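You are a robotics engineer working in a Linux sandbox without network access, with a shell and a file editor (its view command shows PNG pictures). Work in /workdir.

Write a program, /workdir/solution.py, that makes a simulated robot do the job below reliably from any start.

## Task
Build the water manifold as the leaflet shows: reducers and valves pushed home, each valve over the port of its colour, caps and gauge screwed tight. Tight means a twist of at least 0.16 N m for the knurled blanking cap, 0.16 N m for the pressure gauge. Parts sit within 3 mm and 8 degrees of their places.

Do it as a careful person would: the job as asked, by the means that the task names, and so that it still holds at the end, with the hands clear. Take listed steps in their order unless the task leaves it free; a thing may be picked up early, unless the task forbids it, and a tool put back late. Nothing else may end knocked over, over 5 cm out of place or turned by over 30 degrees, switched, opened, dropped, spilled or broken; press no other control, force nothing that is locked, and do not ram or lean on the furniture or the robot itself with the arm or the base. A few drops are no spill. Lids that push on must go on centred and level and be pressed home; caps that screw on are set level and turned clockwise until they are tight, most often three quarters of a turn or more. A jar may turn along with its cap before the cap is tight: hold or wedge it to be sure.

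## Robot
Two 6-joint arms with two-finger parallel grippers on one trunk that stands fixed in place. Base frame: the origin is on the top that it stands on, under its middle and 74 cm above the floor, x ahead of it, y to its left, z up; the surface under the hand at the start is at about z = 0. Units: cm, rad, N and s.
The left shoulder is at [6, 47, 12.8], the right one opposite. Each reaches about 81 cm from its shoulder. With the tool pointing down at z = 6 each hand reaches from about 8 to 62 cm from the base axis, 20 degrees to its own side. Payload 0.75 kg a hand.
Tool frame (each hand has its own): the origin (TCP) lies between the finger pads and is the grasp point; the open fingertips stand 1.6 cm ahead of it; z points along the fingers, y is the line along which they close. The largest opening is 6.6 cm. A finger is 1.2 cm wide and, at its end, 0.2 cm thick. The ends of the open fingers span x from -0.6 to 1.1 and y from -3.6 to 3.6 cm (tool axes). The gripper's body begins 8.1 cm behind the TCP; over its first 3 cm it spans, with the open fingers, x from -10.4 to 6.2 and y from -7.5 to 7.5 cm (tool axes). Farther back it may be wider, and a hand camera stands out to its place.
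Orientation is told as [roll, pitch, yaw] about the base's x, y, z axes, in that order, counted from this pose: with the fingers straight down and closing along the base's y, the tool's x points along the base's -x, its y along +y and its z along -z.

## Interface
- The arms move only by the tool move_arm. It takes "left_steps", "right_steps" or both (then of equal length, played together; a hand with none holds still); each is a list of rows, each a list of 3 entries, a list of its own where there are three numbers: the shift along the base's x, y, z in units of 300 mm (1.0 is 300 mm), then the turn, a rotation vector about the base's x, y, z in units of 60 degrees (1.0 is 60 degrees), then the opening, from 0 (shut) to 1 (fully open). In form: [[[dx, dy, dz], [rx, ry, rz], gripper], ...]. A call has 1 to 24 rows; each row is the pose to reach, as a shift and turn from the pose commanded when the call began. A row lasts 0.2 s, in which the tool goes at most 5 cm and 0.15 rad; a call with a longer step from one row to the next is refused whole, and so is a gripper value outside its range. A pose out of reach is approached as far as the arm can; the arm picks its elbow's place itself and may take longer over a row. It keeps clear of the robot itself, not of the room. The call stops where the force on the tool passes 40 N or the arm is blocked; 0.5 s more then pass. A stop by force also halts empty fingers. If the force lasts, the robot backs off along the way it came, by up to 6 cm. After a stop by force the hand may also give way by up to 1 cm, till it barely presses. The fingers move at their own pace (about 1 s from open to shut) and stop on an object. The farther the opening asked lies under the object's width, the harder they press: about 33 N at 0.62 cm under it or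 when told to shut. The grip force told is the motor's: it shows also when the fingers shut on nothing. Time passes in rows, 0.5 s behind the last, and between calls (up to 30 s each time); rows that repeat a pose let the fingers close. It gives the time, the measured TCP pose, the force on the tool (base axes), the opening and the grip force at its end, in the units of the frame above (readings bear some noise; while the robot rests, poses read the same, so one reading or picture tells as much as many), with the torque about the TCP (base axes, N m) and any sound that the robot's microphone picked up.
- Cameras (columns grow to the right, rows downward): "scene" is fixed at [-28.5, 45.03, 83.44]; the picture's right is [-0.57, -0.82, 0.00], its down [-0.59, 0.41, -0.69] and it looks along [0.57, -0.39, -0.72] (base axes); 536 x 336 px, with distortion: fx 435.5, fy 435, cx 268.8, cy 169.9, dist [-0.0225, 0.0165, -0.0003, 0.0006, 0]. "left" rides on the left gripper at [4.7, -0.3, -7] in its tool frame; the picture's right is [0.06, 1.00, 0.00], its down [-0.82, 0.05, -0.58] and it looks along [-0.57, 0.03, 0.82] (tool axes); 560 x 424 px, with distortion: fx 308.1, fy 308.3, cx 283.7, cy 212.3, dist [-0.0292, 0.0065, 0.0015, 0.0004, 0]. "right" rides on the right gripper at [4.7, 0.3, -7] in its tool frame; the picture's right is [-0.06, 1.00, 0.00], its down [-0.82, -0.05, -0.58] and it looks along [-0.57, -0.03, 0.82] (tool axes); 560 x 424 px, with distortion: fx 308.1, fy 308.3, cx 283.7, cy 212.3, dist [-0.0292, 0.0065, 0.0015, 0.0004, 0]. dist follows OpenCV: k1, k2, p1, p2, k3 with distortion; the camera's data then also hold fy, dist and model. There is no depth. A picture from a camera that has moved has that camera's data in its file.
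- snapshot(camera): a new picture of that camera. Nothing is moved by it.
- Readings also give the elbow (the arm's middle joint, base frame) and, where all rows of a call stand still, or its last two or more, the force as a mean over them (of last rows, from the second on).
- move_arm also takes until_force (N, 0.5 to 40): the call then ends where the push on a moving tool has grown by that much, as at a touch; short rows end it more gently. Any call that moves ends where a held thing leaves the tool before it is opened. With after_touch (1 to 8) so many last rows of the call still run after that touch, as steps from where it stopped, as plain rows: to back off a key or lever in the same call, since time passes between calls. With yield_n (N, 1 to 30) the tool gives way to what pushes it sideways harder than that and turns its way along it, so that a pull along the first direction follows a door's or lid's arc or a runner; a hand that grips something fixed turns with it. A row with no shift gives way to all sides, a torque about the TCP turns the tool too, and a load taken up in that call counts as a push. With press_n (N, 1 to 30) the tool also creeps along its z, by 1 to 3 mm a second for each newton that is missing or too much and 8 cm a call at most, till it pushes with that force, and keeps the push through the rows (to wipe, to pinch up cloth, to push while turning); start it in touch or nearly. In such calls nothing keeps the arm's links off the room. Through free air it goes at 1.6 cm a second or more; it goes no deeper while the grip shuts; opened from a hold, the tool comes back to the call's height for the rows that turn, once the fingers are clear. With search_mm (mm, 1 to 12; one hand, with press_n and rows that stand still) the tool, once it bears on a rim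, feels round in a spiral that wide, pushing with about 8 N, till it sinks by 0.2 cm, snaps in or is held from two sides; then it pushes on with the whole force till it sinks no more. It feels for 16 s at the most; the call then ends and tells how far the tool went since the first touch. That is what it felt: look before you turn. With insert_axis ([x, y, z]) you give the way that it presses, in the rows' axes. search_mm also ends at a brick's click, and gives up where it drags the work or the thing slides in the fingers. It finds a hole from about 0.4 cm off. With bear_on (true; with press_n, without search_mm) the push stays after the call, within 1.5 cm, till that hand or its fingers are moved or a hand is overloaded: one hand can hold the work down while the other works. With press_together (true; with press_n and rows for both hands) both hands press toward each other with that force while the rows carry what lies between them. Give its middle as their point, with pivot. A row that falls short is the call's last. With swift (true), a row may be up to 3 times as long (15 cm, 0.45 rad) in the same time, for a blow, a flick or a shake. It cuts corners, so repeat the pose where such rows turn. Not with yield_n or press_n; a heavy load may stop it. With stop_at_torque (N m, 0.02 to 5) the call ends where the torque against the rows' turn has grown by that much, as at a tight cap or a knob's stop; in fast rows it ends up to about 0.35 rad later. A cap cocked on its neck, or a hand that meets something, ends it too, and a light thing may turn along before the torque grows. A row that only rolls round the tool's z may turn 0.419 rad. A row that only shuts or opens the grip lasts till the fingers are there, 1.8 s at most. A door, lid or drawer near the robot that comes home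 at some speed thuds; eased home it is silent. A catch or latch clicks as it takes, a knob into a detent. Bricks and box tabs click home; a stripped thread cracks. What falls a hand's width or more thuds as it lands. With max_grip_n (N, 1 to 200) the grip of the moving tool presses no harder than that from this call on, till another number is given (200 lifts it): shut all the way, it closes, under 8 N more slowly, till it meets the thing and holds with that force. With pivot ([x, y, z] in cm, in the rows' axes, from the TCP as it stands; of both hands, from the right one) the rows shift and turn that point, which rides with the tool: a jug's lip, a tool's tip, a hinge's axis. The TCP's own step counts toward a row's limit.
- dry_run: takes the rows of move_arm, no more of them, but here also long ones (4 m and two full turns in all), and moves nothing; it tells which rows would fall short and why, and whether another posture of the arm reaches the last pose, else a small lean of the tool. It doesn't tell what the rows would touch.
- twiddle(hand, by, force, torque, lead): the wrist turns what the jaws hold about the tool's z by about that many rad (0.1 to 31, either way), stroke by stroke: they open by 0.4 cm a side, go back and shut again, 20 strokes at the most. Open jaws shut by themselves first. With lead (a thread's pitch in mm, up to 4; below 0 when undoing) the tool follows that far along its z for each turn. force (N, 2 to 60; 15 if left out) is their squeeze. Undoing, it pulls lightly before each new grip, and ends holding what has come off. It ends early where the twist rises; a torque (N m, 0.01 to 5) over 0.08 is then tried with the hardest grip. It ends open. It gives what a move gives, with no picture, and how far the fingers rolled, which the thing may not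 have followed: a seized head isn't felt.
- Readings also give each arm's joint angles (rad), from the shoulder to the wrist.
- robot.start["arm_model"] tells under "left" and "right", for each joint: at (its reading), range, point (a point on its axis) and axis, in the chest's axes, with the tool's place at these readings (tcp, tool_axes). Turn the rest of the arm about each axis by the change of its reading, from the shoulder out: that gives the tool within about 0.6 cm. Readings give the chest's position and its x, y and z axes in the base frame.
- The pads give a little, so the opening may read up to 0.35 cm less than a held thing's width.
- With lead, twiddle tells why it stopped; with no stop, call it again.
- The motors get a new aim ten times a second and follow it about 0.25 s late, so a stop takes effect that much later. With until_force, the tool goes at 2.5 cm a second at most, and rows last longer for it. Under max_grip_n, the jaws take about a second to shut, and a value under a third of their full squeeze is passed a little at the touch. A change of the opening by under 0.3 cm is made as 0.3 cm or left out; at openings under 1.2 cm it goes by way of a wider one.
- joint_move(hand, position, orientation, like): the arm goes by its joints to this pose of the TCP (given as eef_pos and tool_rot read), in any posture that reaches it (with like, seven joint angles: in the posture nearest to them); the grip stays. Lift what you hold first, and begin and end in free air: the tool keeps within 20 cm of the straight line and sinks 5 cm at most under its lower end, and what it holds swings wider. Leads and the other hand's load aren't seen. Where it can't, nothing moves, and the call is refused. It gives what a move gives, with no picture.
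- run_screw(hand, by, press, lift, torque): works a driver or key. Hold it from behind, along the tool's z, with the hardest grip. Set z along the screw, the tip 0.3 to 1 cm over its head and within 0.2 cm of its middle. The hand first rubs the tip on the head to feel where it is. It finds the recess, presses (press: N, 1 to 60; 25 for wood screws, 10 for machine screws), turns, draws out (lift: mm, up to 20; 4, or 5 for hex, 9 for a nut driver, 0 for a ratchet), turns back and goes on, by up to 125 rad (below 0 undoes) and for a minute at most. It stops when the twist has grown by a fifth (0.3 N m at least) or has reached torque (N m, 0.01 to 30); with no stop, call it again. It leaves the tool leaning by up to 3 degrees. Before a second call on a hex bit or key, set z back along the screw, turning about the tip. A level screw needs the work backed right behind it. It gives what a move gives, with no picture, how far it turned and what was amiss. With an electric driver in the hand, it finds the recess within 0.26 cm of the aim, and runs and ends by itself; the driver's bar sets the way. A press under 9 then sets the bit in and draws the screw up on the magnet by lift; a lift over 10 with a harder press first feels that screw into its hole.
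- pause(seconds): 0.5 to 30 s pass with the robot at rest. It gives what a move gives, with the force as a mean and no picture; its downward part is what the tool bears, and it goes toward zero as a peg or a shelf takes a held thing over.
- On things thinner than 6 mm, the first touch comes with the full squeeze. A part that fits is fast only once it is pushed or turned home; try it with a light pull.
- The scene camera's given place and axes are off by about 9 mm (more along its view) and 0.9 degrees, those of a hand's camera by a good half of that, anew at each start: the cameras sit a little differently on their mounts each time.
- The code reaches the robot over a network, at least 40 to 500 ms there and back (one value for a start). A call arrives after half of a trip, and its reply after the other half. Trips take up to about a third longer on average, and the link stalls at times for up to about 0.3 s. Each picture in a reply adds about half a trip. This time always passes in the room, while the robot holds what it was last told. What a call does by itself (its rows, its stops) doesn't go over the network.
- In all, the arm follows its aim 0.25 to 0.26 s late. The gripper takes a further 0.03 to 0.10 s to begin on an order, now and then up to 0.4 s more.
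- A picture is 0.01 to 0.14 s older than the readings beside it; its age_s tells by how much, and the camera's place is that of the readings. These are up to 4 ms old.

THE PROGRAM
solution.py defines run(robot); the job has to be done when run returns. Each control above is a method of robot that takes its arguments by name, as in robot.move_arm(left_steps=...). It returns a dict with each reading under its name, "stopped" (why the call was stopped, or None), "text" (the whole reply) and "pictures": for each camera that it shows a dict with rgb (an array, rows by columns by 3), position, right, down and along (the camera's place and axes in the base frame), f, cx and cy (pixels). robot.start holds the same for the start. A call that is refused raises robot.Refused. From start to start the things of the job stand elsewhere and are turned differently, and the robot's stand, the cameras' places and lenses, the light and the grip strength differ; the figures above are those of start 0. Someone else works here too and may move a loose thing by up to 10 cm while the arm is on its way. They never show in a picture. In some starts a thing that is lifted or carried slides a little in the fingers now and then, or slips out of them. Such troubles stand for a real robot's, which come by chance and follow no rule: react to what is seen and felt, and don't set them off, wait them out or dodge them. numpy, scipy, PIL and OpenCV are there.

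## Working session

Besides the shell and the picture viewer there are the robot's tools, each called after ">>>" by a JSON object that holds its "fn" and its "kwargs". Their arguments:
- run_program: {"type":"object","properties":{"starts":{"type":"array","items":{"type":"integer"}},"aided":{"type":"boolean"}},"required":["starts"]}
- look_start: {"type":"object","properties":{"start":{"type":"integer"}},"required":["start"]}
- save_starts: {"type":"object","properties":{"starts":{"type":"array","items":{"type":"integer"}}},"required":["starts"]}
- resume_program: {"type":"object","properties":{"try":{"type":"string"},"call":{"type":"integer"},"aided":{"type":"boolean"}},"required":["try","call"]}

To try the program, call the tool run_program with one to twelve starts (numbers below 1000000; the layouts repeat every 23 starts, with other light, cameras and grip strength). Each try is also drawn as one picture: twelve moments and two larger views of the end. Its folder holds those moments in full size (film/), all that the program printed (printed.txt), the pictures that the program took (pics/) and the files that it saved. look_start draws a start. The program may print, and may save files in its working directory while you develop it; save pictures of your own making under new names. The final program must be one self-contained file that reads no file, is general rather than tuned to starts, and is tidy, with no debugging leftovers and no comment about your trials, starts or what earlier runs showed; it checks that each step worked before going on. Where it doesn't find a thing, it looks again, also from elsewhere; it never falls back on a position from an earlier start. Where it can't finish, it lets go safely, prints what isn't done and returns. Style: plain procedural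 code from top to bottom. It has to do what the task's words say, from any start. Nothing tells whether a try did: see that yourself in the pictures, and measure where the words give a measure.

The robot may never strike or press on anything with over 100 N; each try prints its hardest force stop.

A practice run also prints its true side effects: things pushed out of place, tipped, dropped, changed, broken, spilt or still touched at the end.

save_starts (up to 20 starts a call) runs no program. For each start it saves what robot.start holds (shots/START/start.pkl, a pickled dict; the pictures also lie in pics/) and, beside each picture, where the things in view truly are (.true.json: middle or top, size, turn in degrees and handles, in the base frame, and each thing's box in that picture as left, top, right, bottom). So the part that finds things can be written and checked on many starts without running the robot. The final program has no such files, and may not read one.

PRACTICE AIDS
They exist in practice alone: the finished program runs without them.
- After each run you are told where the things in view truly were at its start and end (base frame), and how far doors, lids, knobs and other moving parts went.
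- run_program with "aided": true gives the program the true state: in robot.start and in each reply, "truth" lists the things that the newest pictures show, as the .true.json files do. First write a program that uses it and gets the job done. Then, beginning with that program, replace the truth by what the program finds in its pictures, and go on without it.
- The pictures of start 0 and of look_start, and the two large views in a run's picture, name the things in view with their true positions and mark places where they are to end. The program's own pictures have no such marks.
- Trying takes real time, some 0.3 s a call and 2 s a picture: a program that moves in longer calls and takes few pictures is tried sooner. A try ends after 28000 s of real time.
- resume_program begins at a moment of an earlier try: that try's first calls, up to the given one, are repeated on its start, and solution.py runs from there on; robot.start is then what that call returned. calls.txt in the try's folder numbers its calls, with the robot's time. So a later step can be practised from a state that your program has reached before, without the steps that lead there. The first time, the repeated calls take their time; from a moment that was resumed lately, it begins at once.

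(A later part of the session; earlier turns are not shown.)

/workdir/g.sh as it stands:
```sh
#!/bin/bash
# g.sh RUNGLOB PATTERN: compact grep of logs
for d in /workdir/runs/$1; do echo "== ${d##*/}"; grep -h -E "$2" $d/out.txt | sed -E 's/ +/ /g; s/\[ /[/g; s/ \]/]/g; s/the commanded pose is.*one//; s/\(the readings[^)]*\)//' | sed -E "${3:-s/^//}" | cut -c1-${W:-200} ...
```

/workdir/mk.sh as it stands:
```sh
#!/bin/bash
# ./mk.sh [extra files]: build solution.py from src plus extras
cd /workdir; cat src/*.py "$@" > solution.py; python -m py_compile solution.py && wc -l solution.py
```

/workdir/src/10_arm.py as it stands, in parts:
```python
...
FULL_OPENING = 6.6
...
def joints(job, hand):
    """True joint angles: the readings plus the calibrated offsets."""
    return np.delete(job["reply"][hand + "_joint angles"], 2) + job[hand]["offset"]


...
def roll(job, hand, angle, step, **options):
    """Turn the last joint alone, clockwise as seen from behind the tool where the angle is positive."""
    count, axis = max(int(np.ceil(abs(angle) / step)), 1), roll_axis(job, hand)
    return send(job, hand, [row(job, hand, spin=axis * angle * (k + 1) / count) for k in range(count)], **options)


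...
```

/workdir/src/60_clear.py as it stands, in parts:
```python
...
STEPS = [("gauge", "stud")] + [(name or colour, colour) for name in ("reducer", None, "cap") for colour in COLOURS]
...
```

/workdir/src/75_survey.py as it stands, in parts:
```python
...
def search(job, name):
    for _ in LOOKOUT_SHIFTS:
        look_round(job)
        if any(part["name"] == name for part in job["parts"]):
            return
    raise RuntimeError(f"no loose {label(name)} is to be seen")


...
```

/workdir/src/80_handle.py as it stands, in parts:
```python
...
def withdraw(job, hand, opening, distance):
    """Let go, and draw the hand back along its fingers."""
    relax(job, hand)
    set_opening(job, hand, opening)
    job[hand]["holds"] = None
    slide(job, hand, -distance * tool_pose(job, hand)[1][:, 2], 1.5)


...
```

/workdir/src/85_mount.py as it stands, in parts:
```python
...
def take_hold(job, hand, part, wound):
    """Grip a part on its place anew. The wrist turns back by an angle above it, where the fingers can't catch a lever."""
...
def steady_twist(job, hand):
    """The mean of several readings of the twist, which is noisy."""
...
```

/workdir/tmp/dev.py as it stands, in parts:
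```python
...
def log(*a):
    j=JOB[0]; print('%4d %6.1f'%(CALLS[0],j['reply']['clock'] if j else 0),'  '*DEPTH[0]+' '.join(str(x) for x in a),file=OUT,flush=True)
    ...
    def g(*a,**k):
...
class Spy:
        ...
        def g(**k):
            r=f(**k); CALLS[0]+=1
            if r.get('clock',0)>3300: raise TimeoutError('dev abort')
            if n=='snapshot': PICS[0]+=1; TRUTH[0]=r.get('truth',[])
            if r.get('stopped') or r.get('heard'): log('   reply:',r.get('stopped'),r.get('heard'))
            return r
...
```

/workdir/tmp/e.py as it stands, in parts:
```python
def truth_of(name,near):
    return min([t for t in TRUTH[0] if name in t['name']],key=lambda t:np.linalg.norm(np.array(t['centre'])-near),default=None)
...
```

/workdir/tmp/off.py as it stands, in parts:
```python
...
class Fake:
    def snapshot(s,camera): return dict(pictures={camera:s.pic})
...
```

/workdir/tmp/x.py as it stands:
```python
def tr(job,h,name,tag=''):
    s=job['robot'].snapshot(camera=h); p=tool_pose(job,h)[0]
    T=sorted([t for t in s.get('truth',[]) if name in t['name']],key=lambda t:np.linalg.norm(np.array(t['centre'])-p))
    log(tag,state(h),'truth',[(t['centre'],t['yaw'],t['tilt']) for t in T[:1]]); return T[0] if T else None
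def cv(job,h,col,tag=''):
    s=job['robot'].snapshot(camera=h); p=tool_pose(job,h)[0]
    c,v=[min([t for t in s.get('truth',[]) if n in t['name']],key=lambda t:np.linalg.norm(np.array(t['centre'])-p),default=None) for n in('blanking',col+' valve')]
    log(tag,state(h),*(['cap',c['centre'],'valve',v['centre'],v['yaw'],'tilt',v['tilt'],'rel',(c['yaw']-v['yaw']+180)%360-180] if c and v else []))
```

```bash
cd /workdir; python - <<'E'
L=[l.split() for l in open('runs/053_start132/calls.txt')]
t0=0; out=[]; line=''
for n,t,_,k in L:
    t=float(t); d=t-t0; t0=t
    if k=='snapshot':
        if len(line.split())>7: print(n,'%.0f'%t,line)
        line=''
    else: line+=' %.1f'%d
E
```

```text
111 242  2.8 1.4 1.0 1.0 2.9 8.1 0.9 4.1
277 515  6.2 3.6 1.5 1.0 1.0 0.8 9.0 0.8 0.8 0.8 0.8 0.8 5.4 1.0 1.5 1.6 3.4 1.6 1.7 0.8 8.6 8.2 0.8 0.8 0.8 0.8 0.8 1.0 1.0 1.6 2.3 1.6 1.7 0.8 0.8 0.8 0.8 0.8 0.8 0.8 0.8 0.8 0.9 0.8 0.8 0.8 0.8 1.0 1.0 1.6 2.2 1.8 1.5 0.8 8.6 0.8 0.8 0.8 0.8 0.8 1.1 1.4 1.6 0.8 1.0 1.6 1.7 0.8 0.9 0.7 1.0 0.8 0.9 0.8 0.8 0.8 0.8 0.9 0.8 0.8 0.8 1.0 1.6 1.6 2.2 1.7 1.0 1.7 0.8 9.7 8.3 1.0 1.5 1.5 3.4 1.1 1.6 1.0 1.0 1.0 1.5 0.8 6.6 0.8 0.8 0.8 0.8 0.8 6.1 1.4 0.8 0.8 0.8 0.8 0.8 1.0 1.4 1.7 1.8 1.1 1.6 1.6 0.8 0.8 0.8 0.8 0.8 0.8 1.0 1.0 1.8 0.8 3.6
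302 560  2.9 1.4 1.0 0.9 1.0 2.9 4.7 1.4 3.8
315 576  2.1 1.0 1.0 1.0 1.0 1.0 1.6 2.0
331 605  2.3 1.0 1.0 1.2 1.2 2.4 3.7 2.6
345 632  2.3 1.2 1.0 1.2 3.8 4.0 3.8 3.8 1.0 1.2 1.9 1.2 1.2
367 672  3.0 1.2 1.0 1.2 2.8 4.7 0.8 3.9
405 732  2.0 1.3 1.0 1.0 1.1 3.9 4.0 1.0 1.4 1.8 1.2 1.0
435 785  2.2 1.0 1.0 1.2 1.0 2.4 3.8 5.5 1.5
448 807  2.0 1.6 1.0 1.0 1.2 4.0 4.0 1.0 1.9 1.8 1.6 1.2
482 874  2.2 1.0 1.0 1.0 1.2 1.0 1.2 2.4 3.6 5.5 1.4
498 894  2.0 1.4 1.0 1.0 1.0 1.0 1.0 1.0 1.2 4.1 1.0 1.0 1.8 1.2 1.2
525 937  2.3 1.0 1.2 1.0 1.0 2.4 3.8 2.6
539 959  2.3 1.4 1.0 1.2 3.8 4.0 1.0 1.2 1.8 1.0 1.1
570 1017  2.3 1.0 1.2 1.0 1.2 2.4 3.9 2.4
588 1042  2.3 1.4 1.0 1.0 1.0 1.0 1.0 1.0 1.0 1.3 3.8 4.0 1.0 1.0 1.8 1.0 1.0
616 1092  2.4 1.0 1.2 1.0 1.0 2.4 3.8 2.4
630 1114  2.3 1.4 1.0 1.0 1.1 1.2 3.8 4.0 1.0 1.0 2.0 1.2 1.0
670 1185  2.4 1.6 1.2 1.0 4.2 1.9 1.0 1.2 1.8 1.2 1.0
771 1366  5.2 1.4 1.0 1.2 0.8 9.4 6.2 1.0 1.0 1.4 3.5 1.0 1.7 1.0 1.0 1.0 1.0 1.2 0.8 8.2 5.4 1.0 1.0 1.7 3.4 1.6 1.0 1.0 1.0 1.2 1.0 9.4 0.8 0.9 0.8 0.8 0.8 7.8 1.0 1.0 1.7 3.5 1.0 1.6 1.0 1.0 1.0 8.4 1.2 0.8 0.8 0.8 0.8 0.9 1.0 1.0 1.6 0.8 1.6 1.2 4.0 1.0 1.1 1.4 1.0 1.4 1.8 1.0 0.8 1.2 1.0 1.6 1.0 1.0 1.0 4.0 1.1 1.0 1.4 1.0 1.0 1.8 1.0 2.8
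785 1390  1.2 1.2 2.5 1.6 1.0 1.0 1.2 5.0 1.0 1.0 1.8 1.0 4.4
802 1411  1.8 1.1 1.0 1.0 1.0 1.0 1.0 1.2 1.6 2.0
887 1568  5.0 1.2 1.2 0.8 9.4 5.4 1.0 1.1 1.6 3.4 1.0 1.6 1.0 1.0 1.0 0.8 9.1 5.4 1.0 1.0 1.7 3.4 1.6 1.0 1.0 1.0 1.0 1.0 1.1 1.2 0.8 9.9 5.3 1.0 1.0 1.7 3.4 1.0 1.6 1.1 1.0 1.0 5.0 1.4 0.8 0.8 0.8 0.8 0.8 1.0 1.0 1.6 0.8 1.6 1.2 1.0 1.2 4.2 1.0 1.0 1.6 1.0 1.0 1.8 1.0 0.8 1.2 1.0 1.7 1.0 1.0 1.0 1.2 4.0 1.0 1.0 1.4 1.0 1.0 1.8 1.0 2.8
901 1592  1.2 1.0 2.2 1.6 1.0 1.0 5.4 0.8 1.0 1.1 1.9 1.0 4.8
1006 1775  4.9 1.2 1.0 1.0 1.0 1.0 1.0 1.2 0.9 1.3 1.0 9.0 5.4 1.0 1.0 1.6 3.4 1.0 1.6 1.0 1.2 1.4 6.6 5.4 1.0 1.2 1.6 3.4 1.7 1.0 1.0 1.0 1.0 1.2 1.2 9.4 5.4 1.0 1.0 1.6 3.5 1.7 1.0 1.0 1.0 1.7 1.2 8.2 1.4 0.8 0.8 0.8 0.8 0.8 1.0 1.0 1.7 0.8 1.6 1.4 4.0 1.0 1.0 1.4 1.0 1.0 1.8 1.0 0.8 1.2 1.1 1.6 1.0 1.0 1.0 1.0 1.0 1.0 1.2 4.0 1.0 1.0 1.4 1.0 1.2 1.8 1.0 2.9
1020 1799  1.2 1.0 2.2 1.6 1.0 1.2 5.4 0.8 1.0 1.0 1.8 1.0 4.6
1049 1853  6.5 3.6 1.4 1.0 1.0 1.0 1.1 1.0 1.0 1.6 5.4 3.6
1136 2017  6.7 3.6 1.4 1.0 1.0 1.0 1.2 0.9 8.6 5.4 1.0 1.0 1.3 3.7 1.0 1.6 1.0 1.0 1.0 1.0 1.2 0.9 9.8 5.4 1.0 1.8 1.6 3.4 1.0 1.6 1.0 1.3 1.2 8.2 5.5 0.8 0.7 0.9 0.7 0.9 0.9 1.9 1.7 3.4 1.0 1.6 1.0 1.0 1.2 1.3 7.5 1.4 0.8 0.8 0.8 0.8 0.8 1.0 1.0 1.6 0.8 1.6 1.1 1.2 4.2 1.0 1.0 1.6 1.0 1.8 1.9 0.9 0.9 1.1 1.0 1.7 1.2 4.0 1.0 1.0 1.5 1.0 1.0 1.8 1.0 2.8
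1149 2041  1.2 1.0 2.4 1.6 1.0 1.2 5.0 1.0 1.9 1.8 1.0 4.8
```

```bash
cd /workdir; python - <<'E'
import glob,re
for d in sorted(glob.glob('runs/*/out.txt')):
    L=open(d).read().split('\n'); on=False; seq=[]
    for l in L:
        if '> screw_tight' in l: on='gauge' in l
        if on and ('> mount' in l): on=False
        if not on: continue
        m=re.search(r' (roll|steady_twist) (\w+) ([-\d.]+|->) ?([-\d.]+)?.* tw ([-\d.]+)',l)
        if '> tighten_gauge' in l: seq.append('|T')
        if m:
            if m[1]=='roll' and float(m[3])>0 and m[4]!='0.400': seq.append(m[5]+('s' if 'STOP' in l else ''))
            if m[1]=='steady_twist': seq.append('<'+m[4]+'>')
    if seq and d[5:8]>='041': print(d[5:-8],' '.join(seq).replace('0.','.'))
E
```

```text
Traceback (most recent call last):
  File "<stdin>", line 12, in <module>
TypeError: can only concatenate str (not "NoneType") to str
```

```bash
cd /workdir; python - <<'E'
import glob,re
for d in sorted(glob.glob('runs/*/out.txt')):
    if d[5:8]<'041': continue
    L=open(d).read().split('\n'); on=False; seq=[]
    for l in L:
        if '> screw_tight' in l: on='gauge' in l
        if on and ('> mount' in l): on=False
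        if not on: continue
        m=re.search(r' (roll|steady_twist) (\w+) ([-\d.]+|->) ([-\d.]+)?.* tw ([-\d.]+)',l)
        if '> tighten_gauge' in l: seq.append('|T')
        if m:
            if m[1]=='roll' and m[3]!='->' and float(m[3])>0 and m[4]!='0.400': seq.append(m[5]+('s' if 'STOP' in l else ''))
            if m[1]=='steady_twist': seq.append('<'+re.search(r'-> ([-\d.]+)',l)[1]+'>')
    if seq: print(d[5:-8],' '.join(seq).replace('0.','.'))
E
```

```text
041_start0 .01 .07 .15 <-.008> .18 <.077> .04 .10 <.043> .12 <.133> |T .09 <.079> .11 <.089> .07 <.042> .13 <.078> .05 <.042> .13 <.091> .11 <.081> .14 <.092> .11 <.062> .07 <.122> .09 <.142> .10 <.108> .06 <.123> .03 <.001> .01 -.20s <.251> |T .22 <.244> .23 <.224> .27 <.214> .27 <.325>
041_start1 .13 <.169> |T -.00 <.019> .01 <.049> .02 <-.020> -.01 <.019> -.00 <.069> -.01 <.029> -.00 <.079> .05 <.029> .13 <.133> .04 <.060> .14 <.093> -.00 <.009> .06 <-.000> .09 <.134> -.11s .06 .06 .04 .06 .06 .06 -.10s .13 <.080> -.12s <.300> |T .19 <.242> .33 <.299> .35 <.319>
041_start13 .09 .04 .08 .11 <.028> .11 <.098> .09 .08 .07 .20 <.163> |T .14 <.138> .19 <.241> .20 <.186> .26 <.207> .27 <.274> .23 <.239> .23 <.266> .42 <.412>
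041_start15 .02 .03 .10 <.112> .08 -.01 .07 .08 .09 .16 <.102> -.27s <.347> |T .38 <.345>
041_start18 .01 -.01 .00 -.04 -.03 -.06 .10 <.048> .07 -.00 -.34s <.263> |T .35 <.319>
041_start19 .02 -.03 .10 <.045> .00 .01 .12 <.120> -.01 .16 <.181> |T .10 <.118> .00 <.066> .02 <.011> .07 <.107> .00 <.012> .00 <.053> .00 <-.007> .06 <.074> .07 <.013> .11 <.034> .13 <.024> .12 <.055> .14 <.075> .08 <.015> -.26s <.382> |T .28 <.312>
041_start20 -.03 .01 .08 .03 .01 .03 .10 <.059> -.00 .19 <.149> |T .11 <.132> .14 <.141> .16 <.160> .19 <.211> .21 <.261> .28 <.251> .30 <.340>
041_start21 .05 .10 <.111> -.01 .09 -.04 .14 <.137> |T .01 <.041> .03 <.021> .06 <.011> .05 <.041> .07 <.061> -.04 <.012> .05 <.071> .02 <.003> .05 <-.008> .06 <.023> .01 <.013> .11 <.072> .09 <.043> .06 <.023> .05 .06 -.40s <.488> |T .37 <.338>
041_start22 -.02 .01 .01 .00 .11 <.132> |T .13 <.072> .02 <.010> .12 <.071> .08 <.109> .11 <.041> .04 <.098> .06 <.010> .09 <.100> .02 <-.010> .13 <.139> .09 <.090> .10 <.099> .10 <.101> .01 <.020> .05 .04 .09 -.41s <.251> |T .23 <.239> .46 <.408>
041_start3 .15 <.106> .03 .15 <.163> |T -.03 <-.027> .00 <.033> .04 <.044> .07 <.035> .12 <.054> .08 <.083> .08 <.083> .09 <.074> .08 <.054> .11 <.034> .08 <.054> .07 <.064> .10 <.053> .09 <.053> -.00 -.01 .15 <.128> |T .10 <.052> .09 <.063> .11 <.006> .09 <.054> .02 <-.016> .02 <.035> .01 <.025> .01 <-.004> .05 <-.015> .02 <-.014> -.00 <-.005> -.00 <-.005> .01 <-.017> .03 <.014> .03 .06 -.26s <.261> |T .27 <.249> .36 <.320>
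041_start7 -.01 -.02 .02 .08 .00 .02 .13 <.092> -.00 .06 -.38s <.327> |T .43 <.402>
041_start8 .13 <.066> .10 <.070> .01 .02 .07 .03 .12 <.096> .07 .06 -.34s <.304> |T .30 <.270> .41 <.410>
042_start24 .11 <.151> |T .01 .13 .02 .05 .01 .14 .04 .07 .02 .05 .12 .15 .10 .10 .14 <.036> .16 <.131> |T .00 .02 .00 .02 .03 .00 .04 .04 .00 .02 .04 .01 .02 -.03 .10 <.097> .07 -.05s .18 <.056> .02 .14 <.101> -.22s <.344> |T .39 <.313>
042_start25 .02 .06 .13 <.097> .10 <.081> .07 .07 .13 <.065> .13 <.024> .15 <.106> -.28s <.394> |T .29 <.285>
042_start27 .09 .08 .09 .08 .04 .04 .14 <.054> .11 <.069> .05 -.30s <.413> |T .32 <.368>
042_start28 .10 <.088> .07 .13 <.083> .12 <.090> .10 <.111> .14 <.085> .13 <.142> |T .03 .07 .11 .09 .08 .11 .09 .11 .05 .14 .14 .05 .10 .16 .17 <.142> |T .05 .10 .04 .03 .08 .01 .06 .04 .02 .03 -.00 -.00 .06 .00 -.08s <.206> |T .13 .22 .28 <.246> .30 <.221> .30 <.277> .37 <.329>
042_start29 .03 .05 .10 <.131> |T -.02 -.02 -.01 -.02 -.01 .07 .02 .04 .04 -.00 .04 .05 -.02 .04 .06 .03 .15 <.103> .11 <.080> .05 -.23s <.229> |T .25 <.272> .32 <.321>
042_start32 .10 <.012> .18 <.059> .05 .13 <.055> -.01 .04 .12 <.071> .14 <.121> |T .03 .02 .05 .07 .01 .12 .13 .11 .08 .08 .06 .12 .10 .09 -.15s <.275> |T .18 .29 <.294>
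042_start33 .13 <.087> .04 -.04s .00 .07 .10 <.030> .10 <.075> .08 .09 -.10s <.117> -.21s <.301> |T .31 <.285>
042_start34 -.03 .05 .06 -.08 .06 -.02 .08 -.04 -.01 -.36s <.262> |T .30 <.314>
042_start35 .11 <.108> .10 <.079> .06 .10 <.094> .04 -.02 .15 <.064> .19 <.083> .10 <.124> |T .08 .10 .11 .15 .18 .20 .21 .22 .30 <.291>
042_start37 .01 .02 .12 <.049> .10 <.060> .01 .06 .01 .03 .03 -.24s <.326> |T .31 <.337>
042_start39 .04 .03 .11 <.070> .11 <.028> .02 .00 .12 <.037> .04 .04 -.20s <.207> |T .22 .20 .35 <.318>
042_start40 .04 .07 .01 .03 .14 <.126> |T .10 .10 .07 .07 .11 .10 .08 .09 .13 .05 .07 .16 .14 .08 .07 .02 .01 -.23s <.311> |T .29 <.264> .32 <.309>
052_start59 .13 <.049> .15 <.042> .12 <.098> .20 <.083> .15 <.122> |T .08 .03 .13 .11 .04 .10 .13 .08 .07 .09 .02 .04 .06 .01 .12 <.126> |T .08 -.04 .03 .09 .02 .11 .05 .08 .10 .09 .10 .09 .12 .15 .14 <.095> .16 <.068> -.14s <.191> |T .17 .22 .25 <.230> .23 .35 <.303>
052_start60 .06 .08 .06 .07 .07 .10 <.032> .10 <.068> .14 <.072> .17 <.132> |T .18 .21 .23 .22 .27 <.266> .32 <.257> .34 <.283>
052_start62 .09 .12 <.049> .05 .05 .10 <.132> |T -.01 .01 .15 .01 .04 .04 .08 .10 .09 .10 .11 .08 .09 .08 .14 <.116> .04 .09 -.27s <.403> |T .31 <.321>
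```

```bash
cd /workdir; cat > tmp/e7.py <<'E'
# gauge only: twist against angle
_run2=run
def run(robot):
    STEPS[:]=STEPS[:1]
    globals()['clear_the_way']=lambda job:None
    _run2(robot)
_st=screw_tight
def screw_tight(job,hand,part):
    _st(job,hand,part); log('EXTRA')
    def note(tag):
        t=steady_twist(job,hand); job['robot'].snapshot(camera=hand); g=truth_of('gauge',part['pose'][0])
        log('CURVE',tag,'%.3f'%t,'q5 %.1f'%np.degrees(joints(job,hand)[5]),g and (g['yaw'],g['centre'][2],g['tilt']),job['heard'][-30:]); return t
    take_hold(job,hand,part,0.0); note('start')
    for k in range(7): roll(job,hand,-0.12,0.04); note('back')
    for k in range(40):
        r=roll(job,hand,0.06,0.03)
        if note('on')>0.95 or r['stopped'] or 'crack' in job['heard']: break
    withdraw(job,hand,FULL_OPENING,4)
E
./mk.sh tmp/dev.py tmp/x.py tmp/e7.py
```

```text
2008 solution.py
```

>>> {"fn": "run_program", "kwargs": {"starts": [63,64], "aided": true}}

```text
start 63: the program ran to its end; ended at 577 s after 334 calls; force stops 0; side effects: manifold gauge is still touched; picture: runs/054_start63/film.png
truly, at the start (base frame, cm): copper reducer middle [27.8, 35.1, 1.1], turned 9.0 degrees; blue valve middle [9.2, -14.5, 1.2], turned -95.0 degrees; knurled blanking cap middle [16.5, 35.1, 0.8], turned -140.0 degrees; copper reducer middle [41.5, 41.1, 1.1], turned 146.0 degrees; green valve middle [33.2, -16.4, 1.2], turned 92.0 degrees; knurled blanking cap middle [42.7, 18.2, 0.8], turned -126.0 degrees; copper reducer middle [22.3, 42.3, 1.1], turned -160.0 degrees; yellow valve middle [15.8, 0.4, 1.3], turned 12.0 degrees; knurled blanking cap middle [33.2, 1.9, 0.8], turned 165.0 degrees; copper reducer middle [40.3,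 12.8, 1.1], turned 175.0 degrees; red valve middle [9.2, -32.0, 1.2], turned 176.0 degrees; knurled blanking cap middle [40.5, -9.9, 0.8], turned -141.0 degrees; pressure gauge middle [30.0, -5.5, 1.6], turned 89.0 degrees; sink trap carton middle [63.0, -41.0, 5.0], turned -97.0 degrees
truly, at the end (base frame, cm): copper reducer middle [27.8, 35.1, 1.1], turned 9.0 degrees; blue valve middle [9.2, -14.5, 1.2], turned -95.0 degrees; knurled blanking cap middle [16.5, 35.1, 0.8], turned -140.0 degrees; copper reducer middle [41.5, 41.1, 1.1], turned 146.0 degrees; green valve middle [33.2, -16.4, 1.2], turned 92.0 degrees; knurled blanking cap middle [42.7, 18.2, 0.8], turned -126.0 degrees; copper reducer middle [22.3, 42.3, 1.1], turned -160.0 degrees; yellow valve middle [15.8, 0.4, 1.3], turned 12.0 degrees; knurled blanking cap middle [33.2, 1.9, 0.8], turned 165.0 degrees; copper reducer middle [40.3, 12.8, 1.1], turned 175.0 degrees; red valve middle [9.2, -32.0, 1.2], turned 176.0 degrees; knurled blanking cap middle [40.5, -9.9, 0.8], turned -141.0 degrees; pressure gauge middle [23.0, -10.0, 6.6], turned -85.0 degrees; leaflet middle [58.9, 6.7, 13.3], turned -87.0 degrees
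                        ~~~~^^^^^^^^^
  File "solution.py", line 2001, in note
    t=steady_twist(job,hand); job['robot'].snapshot(camera=hand); g=truth_of('gauge',part['pose'][0])
                                                                    ^^^^^^^^
NameError: name 'truth_of' is not defined

start 64: the program ran to its end; ended at 355 s after 169 calls; force stops 0; side effects: manifold gauge is still touched; picture: runs/054_start64/film.png
truly, at the start (base frame, cm): copper reducer middle [39.1, 18.4, 1.1], turned -10.0 degrees; blue valve middle [11.2, -17.6, 1.2], turned -171.0 degrees; knurled blanking cap middle [38.9, 30.2, 0.8], turned -73.0 degrees; copper reducer middle [40.6, 10.9, 1.1], turned -61.0 degrees; green valve middle [11.0, -8.0, 1.2], turned 178.0 degrees; knurled blanking cap middle [18.7, 6.9, 0.8], turned -138.0 degrees; copper reducer middle [12.6, 23.6, 1.1], turned 151.0 degrees; yellow valve middle [44.9, -17.8, 1.2], turned 58.0 degrees; knurled blanking cap middle [32.1, -21.4, 0.8], turned 133.0 degrees; copper reducer middle [38.0, 23.5, 1.1], turned 124.0 degrees; red valve middle [21.1, -28.6, 1.2], turned -65.0 degrees; knurled blanking cap middle [20.1, -4.1, 0.8], turned -39.0 degrees; pressure gauge middle [41.9, -33.6, 1.6], turned 50.0 degrees; leaflet middle [59.2, 14.4, 13.3], turned -100.0 degrees
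truly, at the end (base frame, cm): copper reducer middle [39.1, 18.4, 1.1], turned -10.0 degrees; blue valve middle [11.2, -17.6, 1.2], turned -171.0 degrees; knurled blanking cap middle [38.9, 30.2, 0.8], turned -73.0 degrees; copper reducer middle [40.6, 10.9, 1.1], turned -61.0 degrees; green valve middle [11.0, -8.0, 1.2], turned 178.0 degrees; knurled blanking cap middle [18.7, 6.9, 0.8], turned -138.0 degrees; copper reducer middle [12.6, 23.6, 1.1], turned 151.0 degrees; knurled blanking cap middle [32.1, -21.4, 0.8], turned 133.0 degrees; copper reducer middle [38.0, 23.5, 1.1], turned 124.0 degrees; red valve middle [21.1, -28.6, 1.2], turned -65.0 degrees; knurled blanking cap middle [20.1, -4.1, 0.8], turned -39.0 degrees; pressure gauge middle [28.0, -5.0, 6.6], turned -82.0 degrees; leaflet middle [59.2, 14.4, 13.3], turned -100.0 degrees
                        ~~~~^^^^^^^^^
  File "solution.py", line 2001, in note
    t=steady_twist(job,hand); job['robot'].snapshot(camera=hand); g=truth_of('gauge',part['pose'][0])
                                                                    ^^^^^^^^
NameError: name 'truth_of' is not defined
```

```bash
cd /workdir; ./mk.sh tmp/dev.py tmp/x.py tmp/e.py tmp/e7.py
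```

```text
2027 solution.py
```

>>> {"fn": "run_program", "kwargs": {"starts": [64,65], "aided": true}}

```text
start 64: the program ran to its end; ended at 506 s after 354 calls; force stops 0; side effects: none; picture: runs/055_start64/film.png
truly, at the start (base frame, cm): copper reducer middle [39.1, 18.4, 1.1], turned -10.0 degrees; blue valve middle [11.2, -17.6, 1.2], turned -171.0 degrees; knurled blanking cap middle [38.9, 30.2, 0.8], turned -73.0 degrees; copper reducer middle [40.6, 10.9, 1.1], turned -61.0 degrees; green valve middle [11.0, -8.0, 1.2], turned 178.0 degrees; knurled blanking cap middle [18.7, 6.9, 0.8], turned -138.0 degrees; copper reducer middle [12.6, 23.6, 1.1], turned 151.0 degrees; yellow valve middle [44.9, -17.8, 1.2], turned 58.0 degrees; knurled blanking cap middle [32.1, -21.4, 0.8], turned 133.0 degrees; copper reducer middle [38.0, 23.5, 1.1], turned 124.0 degrees; red valve middle [21.1, -28.6, 1.2], turned -65.0 degrees; knurled blanking cap middle [20.1, -4.1, 0.8], turned -39.0 degrees; pressure gauge middle [41.9, -33.6, 1.6], turned 50.0 degrees; leaflet middle [59.2, 14.4, 13.3], turned -100.0 degrees
truly, at the end (base frame, cm): copper reducer middle [39.1, 18.4, 1.1], turned -10.0 degrees; blue valve middle [11.2, -17.6, 1.2], turned -171.0 degrees; knurled blanking cap middle [38.9, 30.2, 0.8], turned -73.0 degrees; copper reducer middle [40.6, 10.9, 1.1], turned -61.0 degrees; green valve middle [11.0, -8.0, 1.2], turned 178.0 degrees; knurled blanking cap middle [18.7, 6.9, 0.8], turned -138.0 degrees; copper reducer middle [12.6, 23.6, 1.1], turned 151.0 degrees; yellow valve middle [44.9, -17.8, 1.2], turned 58.0 degrees; knurled blanking cap middle [32.1, -21.4, 0.8], turned 133.0 degrees; copper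 reducer middle [38.0, 23.5, 1.1], turned 124.0 degrees; red valve middle [21.1, -28.6, 1.2], turned -65.0 degrees; knurled blanking cap middle [20.1, -4.1, 0.8], turned -39.0 degrees; pressure gauge middle [28.0, -5.0, 6.6], turned -77.0 degrees
the manifold is built

start 65: the program ran to its end; ended at 540 s after 382 calls; force stops 0; side effects: none; picture: runs/055_start65/film.png
truly, at the start (base frame, cm): copper reducer middle [43.9, 7.1, 1.1], turned 160.0 degrees; blue valve middle [38.1, -46.9, 1.2], turned 45.0 degrees; knurled blanking cap middle [16.3, 14.3, 0.8], turned -107.0 degrees; copper reducer middle [20.1, 3.6, 1.1], turned -92.0 degrees; green valve middle [15.4, -26.8, 1.2], turned 146.0 degrees; knurled blanking cap middle [45.8, 17.4, 0.8], turned 14.0 degrees; copper reducer middle [18.2, -7.0, 1.1], turned 89.0 degrees; yellow valve middle [43.8, -8.9, 1.2], turned -35.0 degrees; knurled blanking cap middle [42.2, -38.8, 0.8], turned 24.0 degrees; copper reducer middle [11.6, 0.6, 1.1], turned -154.0 degrees; red valve middle [43.9, -18.3, 1.2], turned 94.0 degrees; knurled blanking cap middle [12.8, -10.0, 0.8], turned -157.0 degrees; pressure gauge middle [34.2, -14.3, 1.6], turned 115.0 degrees; leaflet middle [63.3, -1.1, 13.3], turned -89.0 degrees
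truly, at the end (base frame, cm): copper reducer middle [43.9, 7.1, 1.1], turned 160.0 degrees; blue valve middle [38.1, -46.9, 1.2], turned 45.0 degrees; knurled blanking cap middle [16.3, 14.3, 0.8], turned -107.0 degrees; copper reducer middle [20.1, 3.6, 1.1], turned -92.0 degrees; green valve middle [15.4, -26.8, 1.2], turned 146.0 degrees; knurled blanking cap middle [45.8, 17.4, 0.8], turned 14.0 degrees; copper reducer middle [18.2, -7.0, 1.1], turned 89.0 degrees; yellow valve middle [43.8, -8.9, 1.2], turned -35.0 degrees; knurled blanking cap middle [42.2, -38.8, 0.8], turned 24.0 degrees; copper reducer middle [11.6, 0.6, 1.1], turned -154.0 degrees; red valve middle [43.9, -18.3, 1.2], turned 94.0 degrees; knurled blanking cap middle [12.8, -10.0, 0.8], turned -157.0 degrees; pressure gauge middle [28.0, -15.0, 6.6], turned 148.0 degrees
the manifold is built
```

```bash
cd /workdir; ./g.sh '055*' 'CURVE|reply:' 's/^ *[0-9]+ [0-9.]+ CURVE//'
```

```text
== 055_start64
 143 316.4 reply: stopped in row 4 (right hand): the torque grew by the amount asked; 
 start 0.003 q5 0.0 (-74.0, 6.6, 0) 
 back -0.316 q5 -4.6 (-69.0, 6.6, 0) 
 back -0.227 q5 -11.9 (-62.0, 6.6, 0) 
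 back -0.088 q5 -19.8 (-54.0, 6.6, 0) 
 back -0.035 q5 -27.2 (-47.0, 6.6, 0) 
 back -0.021 q5 -34.2 (-40.0, 6.6, 0) 
 back -0.036 q5 -41.1 (-33.0, 6.6, 0) 
 back -0.037 q5 -48.2 (-26.0, 6.6, 0) 
 on 0.013 q5 -45.7 (-28.0, 6.6, 0) 
 on -0.002 q5 -41.9 (-32.0, 6.6, 0) 
 on 0.053 q5 -38.7 (-35.0, 6.6, 0) 
 on 0.023 q5 -34.9 (-39.0, 6.6, 0) 
 on 0.121 q5 -31.9 (-42.0, 6.6, 0) 
 on 0.035 q5 -28.1 (-46.0, 6.6, 0) 
 on 0.067 q5 -24.6 (-49.0, 6.6, 0) 
 on 0.106 q5 -21.6 (-52.0, 6.6, 0) 
 on 0.160 q5 -18.3 (-55.0, 6.6, 0) 
 on 0.142 q5 -14.8 (-59.0, 6.6, 0) 
 on 0.187 q5 -11.6 (-62.0, 6.6, 0) 
 on 0.227 q5 -8.4 (-65.0, 6.6, 0) 
 on 0.271 q5 -5.1 (-68.0, 6.6, 0) 
 on 0.329 q5 -1.7 (-72.0, 6.6, 0) 
 on 0.313 q5 1.7 (-75.0, 6.6, 0) 
 on 0.543 q5 3.7 (-77.0, 6.6, 0) 
 on 1.055 q5 4.1 (-77.0, 6.6, 0) 
== 055_start65
 146 332.3 reply: stopped in row 3 (right hand): the torque grew by the amount asked; 
 start -0.029 q5 0.4 (151.0, 6.6, 0) 
 back -0.315 q5 -5.0 (156.0, 6.6, 0) 
 back -0.234 q5 -11.9 (163.0, 6.6, 0) 
 back -0.182 q5 -19.5 (171.0, 6.6, 0) 
 back -0.085 q5 -27.1 (178.0, 6.6, 0) 
 back -0.069 q5 -34.2 (-175.0, 6.6, 0) 
 back -0.101 q5 -40.9 (-168.0, 6.6, 0) 
 back -0.112 q5 -47.5 (-161.0, 6.6, 0) 
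 on -0.017 q5 -44.9 (-164.0, 6.6, 0) 
 on -0.013 q5 -41.7 (-167.0, 6.6, 0) 
 on -0.004 q5 -38.2 (-170.0, 6.6, 0) 
 on -0.002 q5 -34.9 (-174.0, 6.6, 0) 
 on -0.020 q5 -31.0 (-177.0, 6.6, 0) 
 on -0.017 q5 -27.8 (179.0, 6.6, 0) 
 on -0.001 q5 -24.4 (176.0, 6.6, 0) 
 on 0.053 q5 -21.3 (173.0, 6.6, 0) 
 on 0.072 q5 -17.8 (170.0, 6.6, 0) 
 on 0.234 q5 -15.3 (167.0, 6.6, 0) 
 on 0.233 q5 -11.7 (164.0, 6.6, 0) 
 on 0.307 q5 -8.7 (161.0, 6.6, 0) 
 on 0.338 q5 -5.1 (157.0, 6.6, 0) 
 on 0.279 q5 -1.9 (154.0, 6.6, 0) 
 on 0.270 q5 1.7 (151.0, 6.6, 0) 
 on 0.443 q5 4.3 (148.0, 6.6, 0) 
 on 0.846 q5 5.4 (148.0, 6.6, 0) 
 on 1.009 q5 7.4 (148.0, 6.6, 0) 
```

```bash
cd /workdir; ./g.sh '04[378]*' 'LEVER|< wedge|PEAK' 's/^ *[0-9]+ [0-9.]+ //; s/< wedge_and_twist/W/; s/LEVER //' | paste -sd' ' | sed 's/== /\n/g' | cut -c1-900
```

```text
043_start41 blue left snug true -7 z 13.3 15.6 tilt 2 rel 101.0 W 0.386 PEAK 0.386 left 15.0 -124.0 z 13.2 rel 85.0 W 0.259 PEAK 0.259 left -15.0 -170.0 z 13.2 rel 85.0 blue left seen -81 true -80 z 13.2 15.6 tilt 1 rel 85.0 blue left seen 1 true 1 z 13.2 15.6 tilt 1 rel 85.0 W 0.367 PEAK 0.367 left 15 -121.0 z 13.2 rel 85.0 W 0.237 PEAK 0.237 left -15 -170.0 z 13.2 rel 85.0 W 0.209 PEAK 0.209 left -12 143.0 z 13.2 rel 85.0 W 0.328 PEAK 0.328 left 12 101.0 z 13.2 rel 84.0 
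043_start42 green left snug true -1 z 13.2 15.6 tilt 2 rel -176.0 W 0.309 PEAK 0.309 left 15.0 -123.0 z 13.2 rel 168.0 W 0.381 PEAK 0.381 left -15.0 -141.0 z 13.3 rel 168.0 green left seen -51 true -51 z 13.3 15.6 tilt 2 rel 168.0 green left seen -1 true -1 z 13.2 15.6 tilt 1 rel 168.0 W 0.250 PEAK 0.250 left 15 -138.0 z 13.2 rel 168.0 W 0.197 PEAK 0.197 left -15 -153.0 z 13.3 rel 168.0 W 0.237 PEAK 0.237 left -12 -165.0 z 13.3 rel 168.0 W 0.272 PEAK 0.272 left 12 148.0 z 13.2 rel 168.0 
043_start43 green left snug true -5 z 13.2 15.6 tilt 1 rel -171.0 W 0.262 PEAK 0.262 left 15.0 -129.0 z 13.2 rel 177.0 W 0.266 PEAK 0.266 left -15.0 -169.0 z 13.2 rel 177.0 green left seen -79 true -79 z 13.2 15.6 tilt 1 rel 177.0 green left seen 1 true 1 z 13.2 15.6 tilt 0 rel 177.0 W 0.244 PEAK 0.244 left 15 -142.0 z 13.2 rel 176.0 W 0.294 PEAK 0.294 left -15 178.0 z 13.3 rel 173.0 W 0.298 PEAK 0.298 left -12 135.0 z 13.3 rel 172.0 W 0.214 PEAK 0.214 left 12 82.0 z 13.2 rel 173.0 
043_start44 green left snug true -14 z 13.2 15.6 tilt 0 rel -149.0 W 0.361 PEAK 0.361 left 15.0 -137.0 z 13.2 rel -167.0 W 0.324 PEAK 0.324 left -15.0 -180.0 z 13.2 rel -166.0 green left seen -89 true -90 z 13.2 15.6 tilt 2 rel -166.0 green left seen -3 true -3 z 13.2 15.6 tilt 0 rel -167.0 W 0.354 PEAK 0.354 left 15 -138.0 z 13.2 rel -167.0 W 0.310 PEAK 0.310 left -15 179.0 z 13.2 rel -167.0 W 0.262 PEAK 0.262 left -12 132.0 z 13.2 rel -167.0 W 0.314 PEAK 0.314 left 12 91.0 z 13.2 rel -166.0 
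043_start45 blue left snug true -10 z 13.2 15.6 tilt 0 rel -77.0 W 0.323 PEAK 0.323 left 15.0 -127.0 z 13.2 rel -93.0 W 0.314 PEAK 0.314 left -15.0 -168.0 z 13.2 rel -93.0 blue left seen -78 true -78 z 13.2 15.6 tilt 1 rel -93.0 blue left seen 1 true 0 z 13.2 15.6 tilt 0 rel -93.0 W 0.330 PEAK 0.330 left 15 -126.0 z 13.2 rel -93.0 W 0.309 PEAK 0.309 left -15 -168.0 z 13.2 rel -93.0 W 0.233 PEAK 0.233 left -12 145.0 z 13.2 rel -93.0 W 0.317 PEAK 0.317 left 12 101.0 z 13.2 rel -93.0 
043_start46 yellow right snug true -7 z 13.2 15.6 tilt 0 rel -105.0 W 0.283 PEAK 0.283 right 15.0 -128.0 z 13.2 rel -122.0 W 0.381 PEAK 0.381 right -15.0 -158.0 z 13.2 rel -122.0 yellow right seen -64 true -68 z 13.2 15.6 tilt 2 rel -122.0 yellow right seen -2 true -5 z 13.2 15.6 tilt 1 rel -122.0 W 0.288 PEAK 0.288 right 15 -145.0 z 13.2 rel -122.0 W 0.343 PEAK 0.343 right -15 -163.0 z 13.2 rel -122.0 W 0.479 PEAK 0.479 right -12 171.0 z 13.2 rel -122.0 W 0.255 PEAK 0.255 right 12 119.0 z 13.2 rel -122.0 
043_start47 red right snug true -4 z 13.2 15.6 tilt 0 rel 132.0 W 0.373 PEAK 0.373 right 15.0 -119.0 z 13.2 rel 119.0 W 0.470 PEAK 0.470 right -15.0 -152.0 z 13.2 rel 119.0 red right seen -58 true -62 z 13.2 15.6 tilt 2 rel 119.0 red right seen -5 true -6 z 13.2 15.6 tilt 0 rel 119.0 red right seen -0 true -1 z 13.2 15.6 tilt 0 rel 119.0 W 0.344 PEAK 0.344 right 15 -144.0 z 13.2 rel 119.0 W 0.419 PEAK 0.419 right -15 -177.0 z 13.2 rel 119.0 W 0.405 PEAK 0.405 right -12 139.0 z 13.2 rel 119.0 W 0.293 PEAK 0.293 right 12 86.0 z 13.2 rel 119.0 
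043_start48 red right snug true -4 z 13.2 15.6 tilt 0 rel 33.0 W 0.320 PEAK 0.320 right 15.0 -131.0 z 13.2 rel 16.0 W 0.397 PEAK 0.397 right -15.0 -165.0 z 13.2 rel 16.0 red right seen -73 true -75 z 13.2 15.6 tilt 2 rel 16.0 red right seen -3 true -3 z 13.2 15.6 tilt 0 rel 16.0 W 0.301 PEAK 0.301 right 15 -133.0 z 13.2 rel 17.0 W 0.358 PEAK 0.358 right -15 -165.0 z 13.2 rel 16.0 W 0.336 PEAK 0.336 right -12 150.0 z 13.2 rel 17.0 W 0.309 PEAK 0.309 right 12 97.0 z 13.2 rel 16.0 
043_start49 blue left snug true -7 z 13.2 15.6 tilt 2 rel -15.0 W 0.310 PEAK 0.310 left 15.0 -130.0 z 13.2 rel -28.0 W 0.278 PEAK 0.278 left -15.0 -178.0 z 13.3 rel -28.0 blue left seen -88 true -88 z 13.3 15.6 tilt 2 rel -28.0 blue left seen -2 true -1 z 13.2 15.6 tilt 0 rel -28.0 W 0.414 PEAK 0.414 left 15 -122.0 z 13.2 rel -28.0 W 0.316 PEAK 0.316 left -15 -155.0 z 13.3 rel -28.0 W 0.299 PEAK 0.299 left -12 158.0 z 13.3 rel -28.0 W 0.274 PEAK 0.274 left 12 111.0 z 13.2 rel -28.0 
043_start50 red left snug true -8 z 13.2 15.6 tilt 1 rel -28.0 W 0.330 PEAK 0.330 left 15.0 -131.0 z 13.2 rel -43.0 W 0.368 PEAK 0.368 left -15.0 -164.0 z 13.3 rel -42.0 red left seen -75 true -74 z 13.3 15.6 tilt 2 rel -42.0 red left seen -5 true -4 z 13.2 15.6 tilt 0 rel -42.0 red left seen 0 true 0 z 13.2 15.6 tilt 0 rel -42.0 W 0.307 PEAK 0.307 left 15 -129.0 z 13.2 rel -42.0 W 0.315 PEAK 0.315 left -15 -164.0 z 13.3 rel -42.0 W 0.260 PEAK 0.260 left -12 145.0 z 13.2 rel -43.0 W 0.323 PEAK 0.323 left 12 96.0 z 13.2 rel -42.0 
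047_start51 
047_start52 
047_start53 
047_start54 
047_start55 
047_start61 
048_start56 
048_start57 
048_start58
```

```bash
cd /workdir; python - <<'E'
import glob,re
n=0
for d in sorted(glob.glob('runs/*/out.txt')):
    L=open(d).read().split('\n'); last=''; k=0; ctx=''
    for i,l in enumerate(L):
        if '> pick' in l: last=re.sub(r' +',' ',l); k+=1
        if re.search(r'> (pick|hand_over|put_down|enter|set_on)',l): ctx=re.search(r'> (\w+)',l)[1]
        if 'reply:' in l and 'left the tool' in l or ('!!' in l and 'slipped out' in l and 'look_at' not in L[i-1] and '!!' not in L[i-1]):
            prev=[x for x in L[:i] if ' tcp ' in x][-1]
            print(d[5:-8],'pick#',k,ctx,last[:70],'|',re.search(r'tcp \[.*?\]',prev)[0],re.search(r'row \d+',l)[0] if 'row' in l else 'slipped')
E
grep -l "left the tool" runs/04[49]*/printed.txt runs/053*/printed.txt | wc -l; grep -c mishap runs/04[49]*/printed.txt runs/053*/printed.txt | grep -v ':0'
```

```text
036_start2 pick# 15 enter  839 1618.8 > pick right cap[ 25.6 -30. 0.8] False | tcp [28.41 -1.25 17.26] row 1
036_start6 pick# 9 pick  384 874.7 > pick right blue[ 37.6 -12.6 1.4] False | tcp [ 38.52 -12.23   5.21] row 5
040_start13 pick# 2 pick  71 219.5 > pick left reducer[44.8 50.4 1.1] True {} | tcp [45.   54.1   5.61] row 7
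040_start17 pick# 7 pick  292 622.0 > pick left yellow[ 6. 28. 1.4] False {} | tcp [ 4.96 27.83  5.06] row 6
041_start13 pick# 12 pick  585 1300.1 > pick left cap[38.4 19. 0.8] False {} | tcp [38.25 18.81  5.23] row 7
041_start13 pick# 15 pick  810 1817.7 > pick left cap[47.2 41.4 0.8] False {} | tcp [47.37 41.67  2.2 ] row 5
041_start13 pick# 17 pick  947 2131.3 > pick right cap[ 35.8 -20. 0.8] True {} | tcp [ 36.02 -19.79   5.41] row 5
042_start28 pick# 14 pick  754 1550.9 > pick right red[12.2 2.2 1.4] False {} | tcp [13.45  1.33  5.38] row 7
042_start32 pick# 1 pick  68 147.8 > pick right gauge[ 5.2 -12.4 1.6] False {} | tcp [  5.17 -12.4    2.98] row 5
042_start32 pick# 2 pick  114 252.8 > pick right gauge[ 4.8 -12.4 1.6] False {} | tcp [  4.76 -12.3    3.03] row 5
042_start32 pick# 7 enter  436 797.8 > pick right reducer[15.4 10.4 1.1] False {} | tcp [27.8  13.18 10.6 ] row 5
042_start32 pick# 17 pick  897 1592.0 > pick right red[35.8 -8.2 1.4] True {} | tcp [37.31 -8.05  2.12] row 5
042_start32 pick# 21 pick 1124 1992.6 > pick left cap[39.4 5.6 0.8] False {} | tcp [39.72  6.43  2.15] row 5
047_start61 pick# 7 pick  363 776.0 > pick right blue[ 14.4 -16.6 1.4] False {} | tcp [ 15.3  -17.13   5.35] row 6
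10
runs/044_start102/printed.txt:1
runs/044_start107/printed.txt:3
runs/044_start108/printed.txt:1
runs/044_start109/printed.txt:1
runs/049_start112/printed.txt:1
runs/049_start113/printed.txt:1
runs/049_start114/printed.txt:1
runs/049_start117/printed.txt:1
runs/049_start122/printed.txt:1
runs/053_start135/printed.txt:1
runs/053_start136/printed.txt:1
runs/053_start138/printed.txt:1
```

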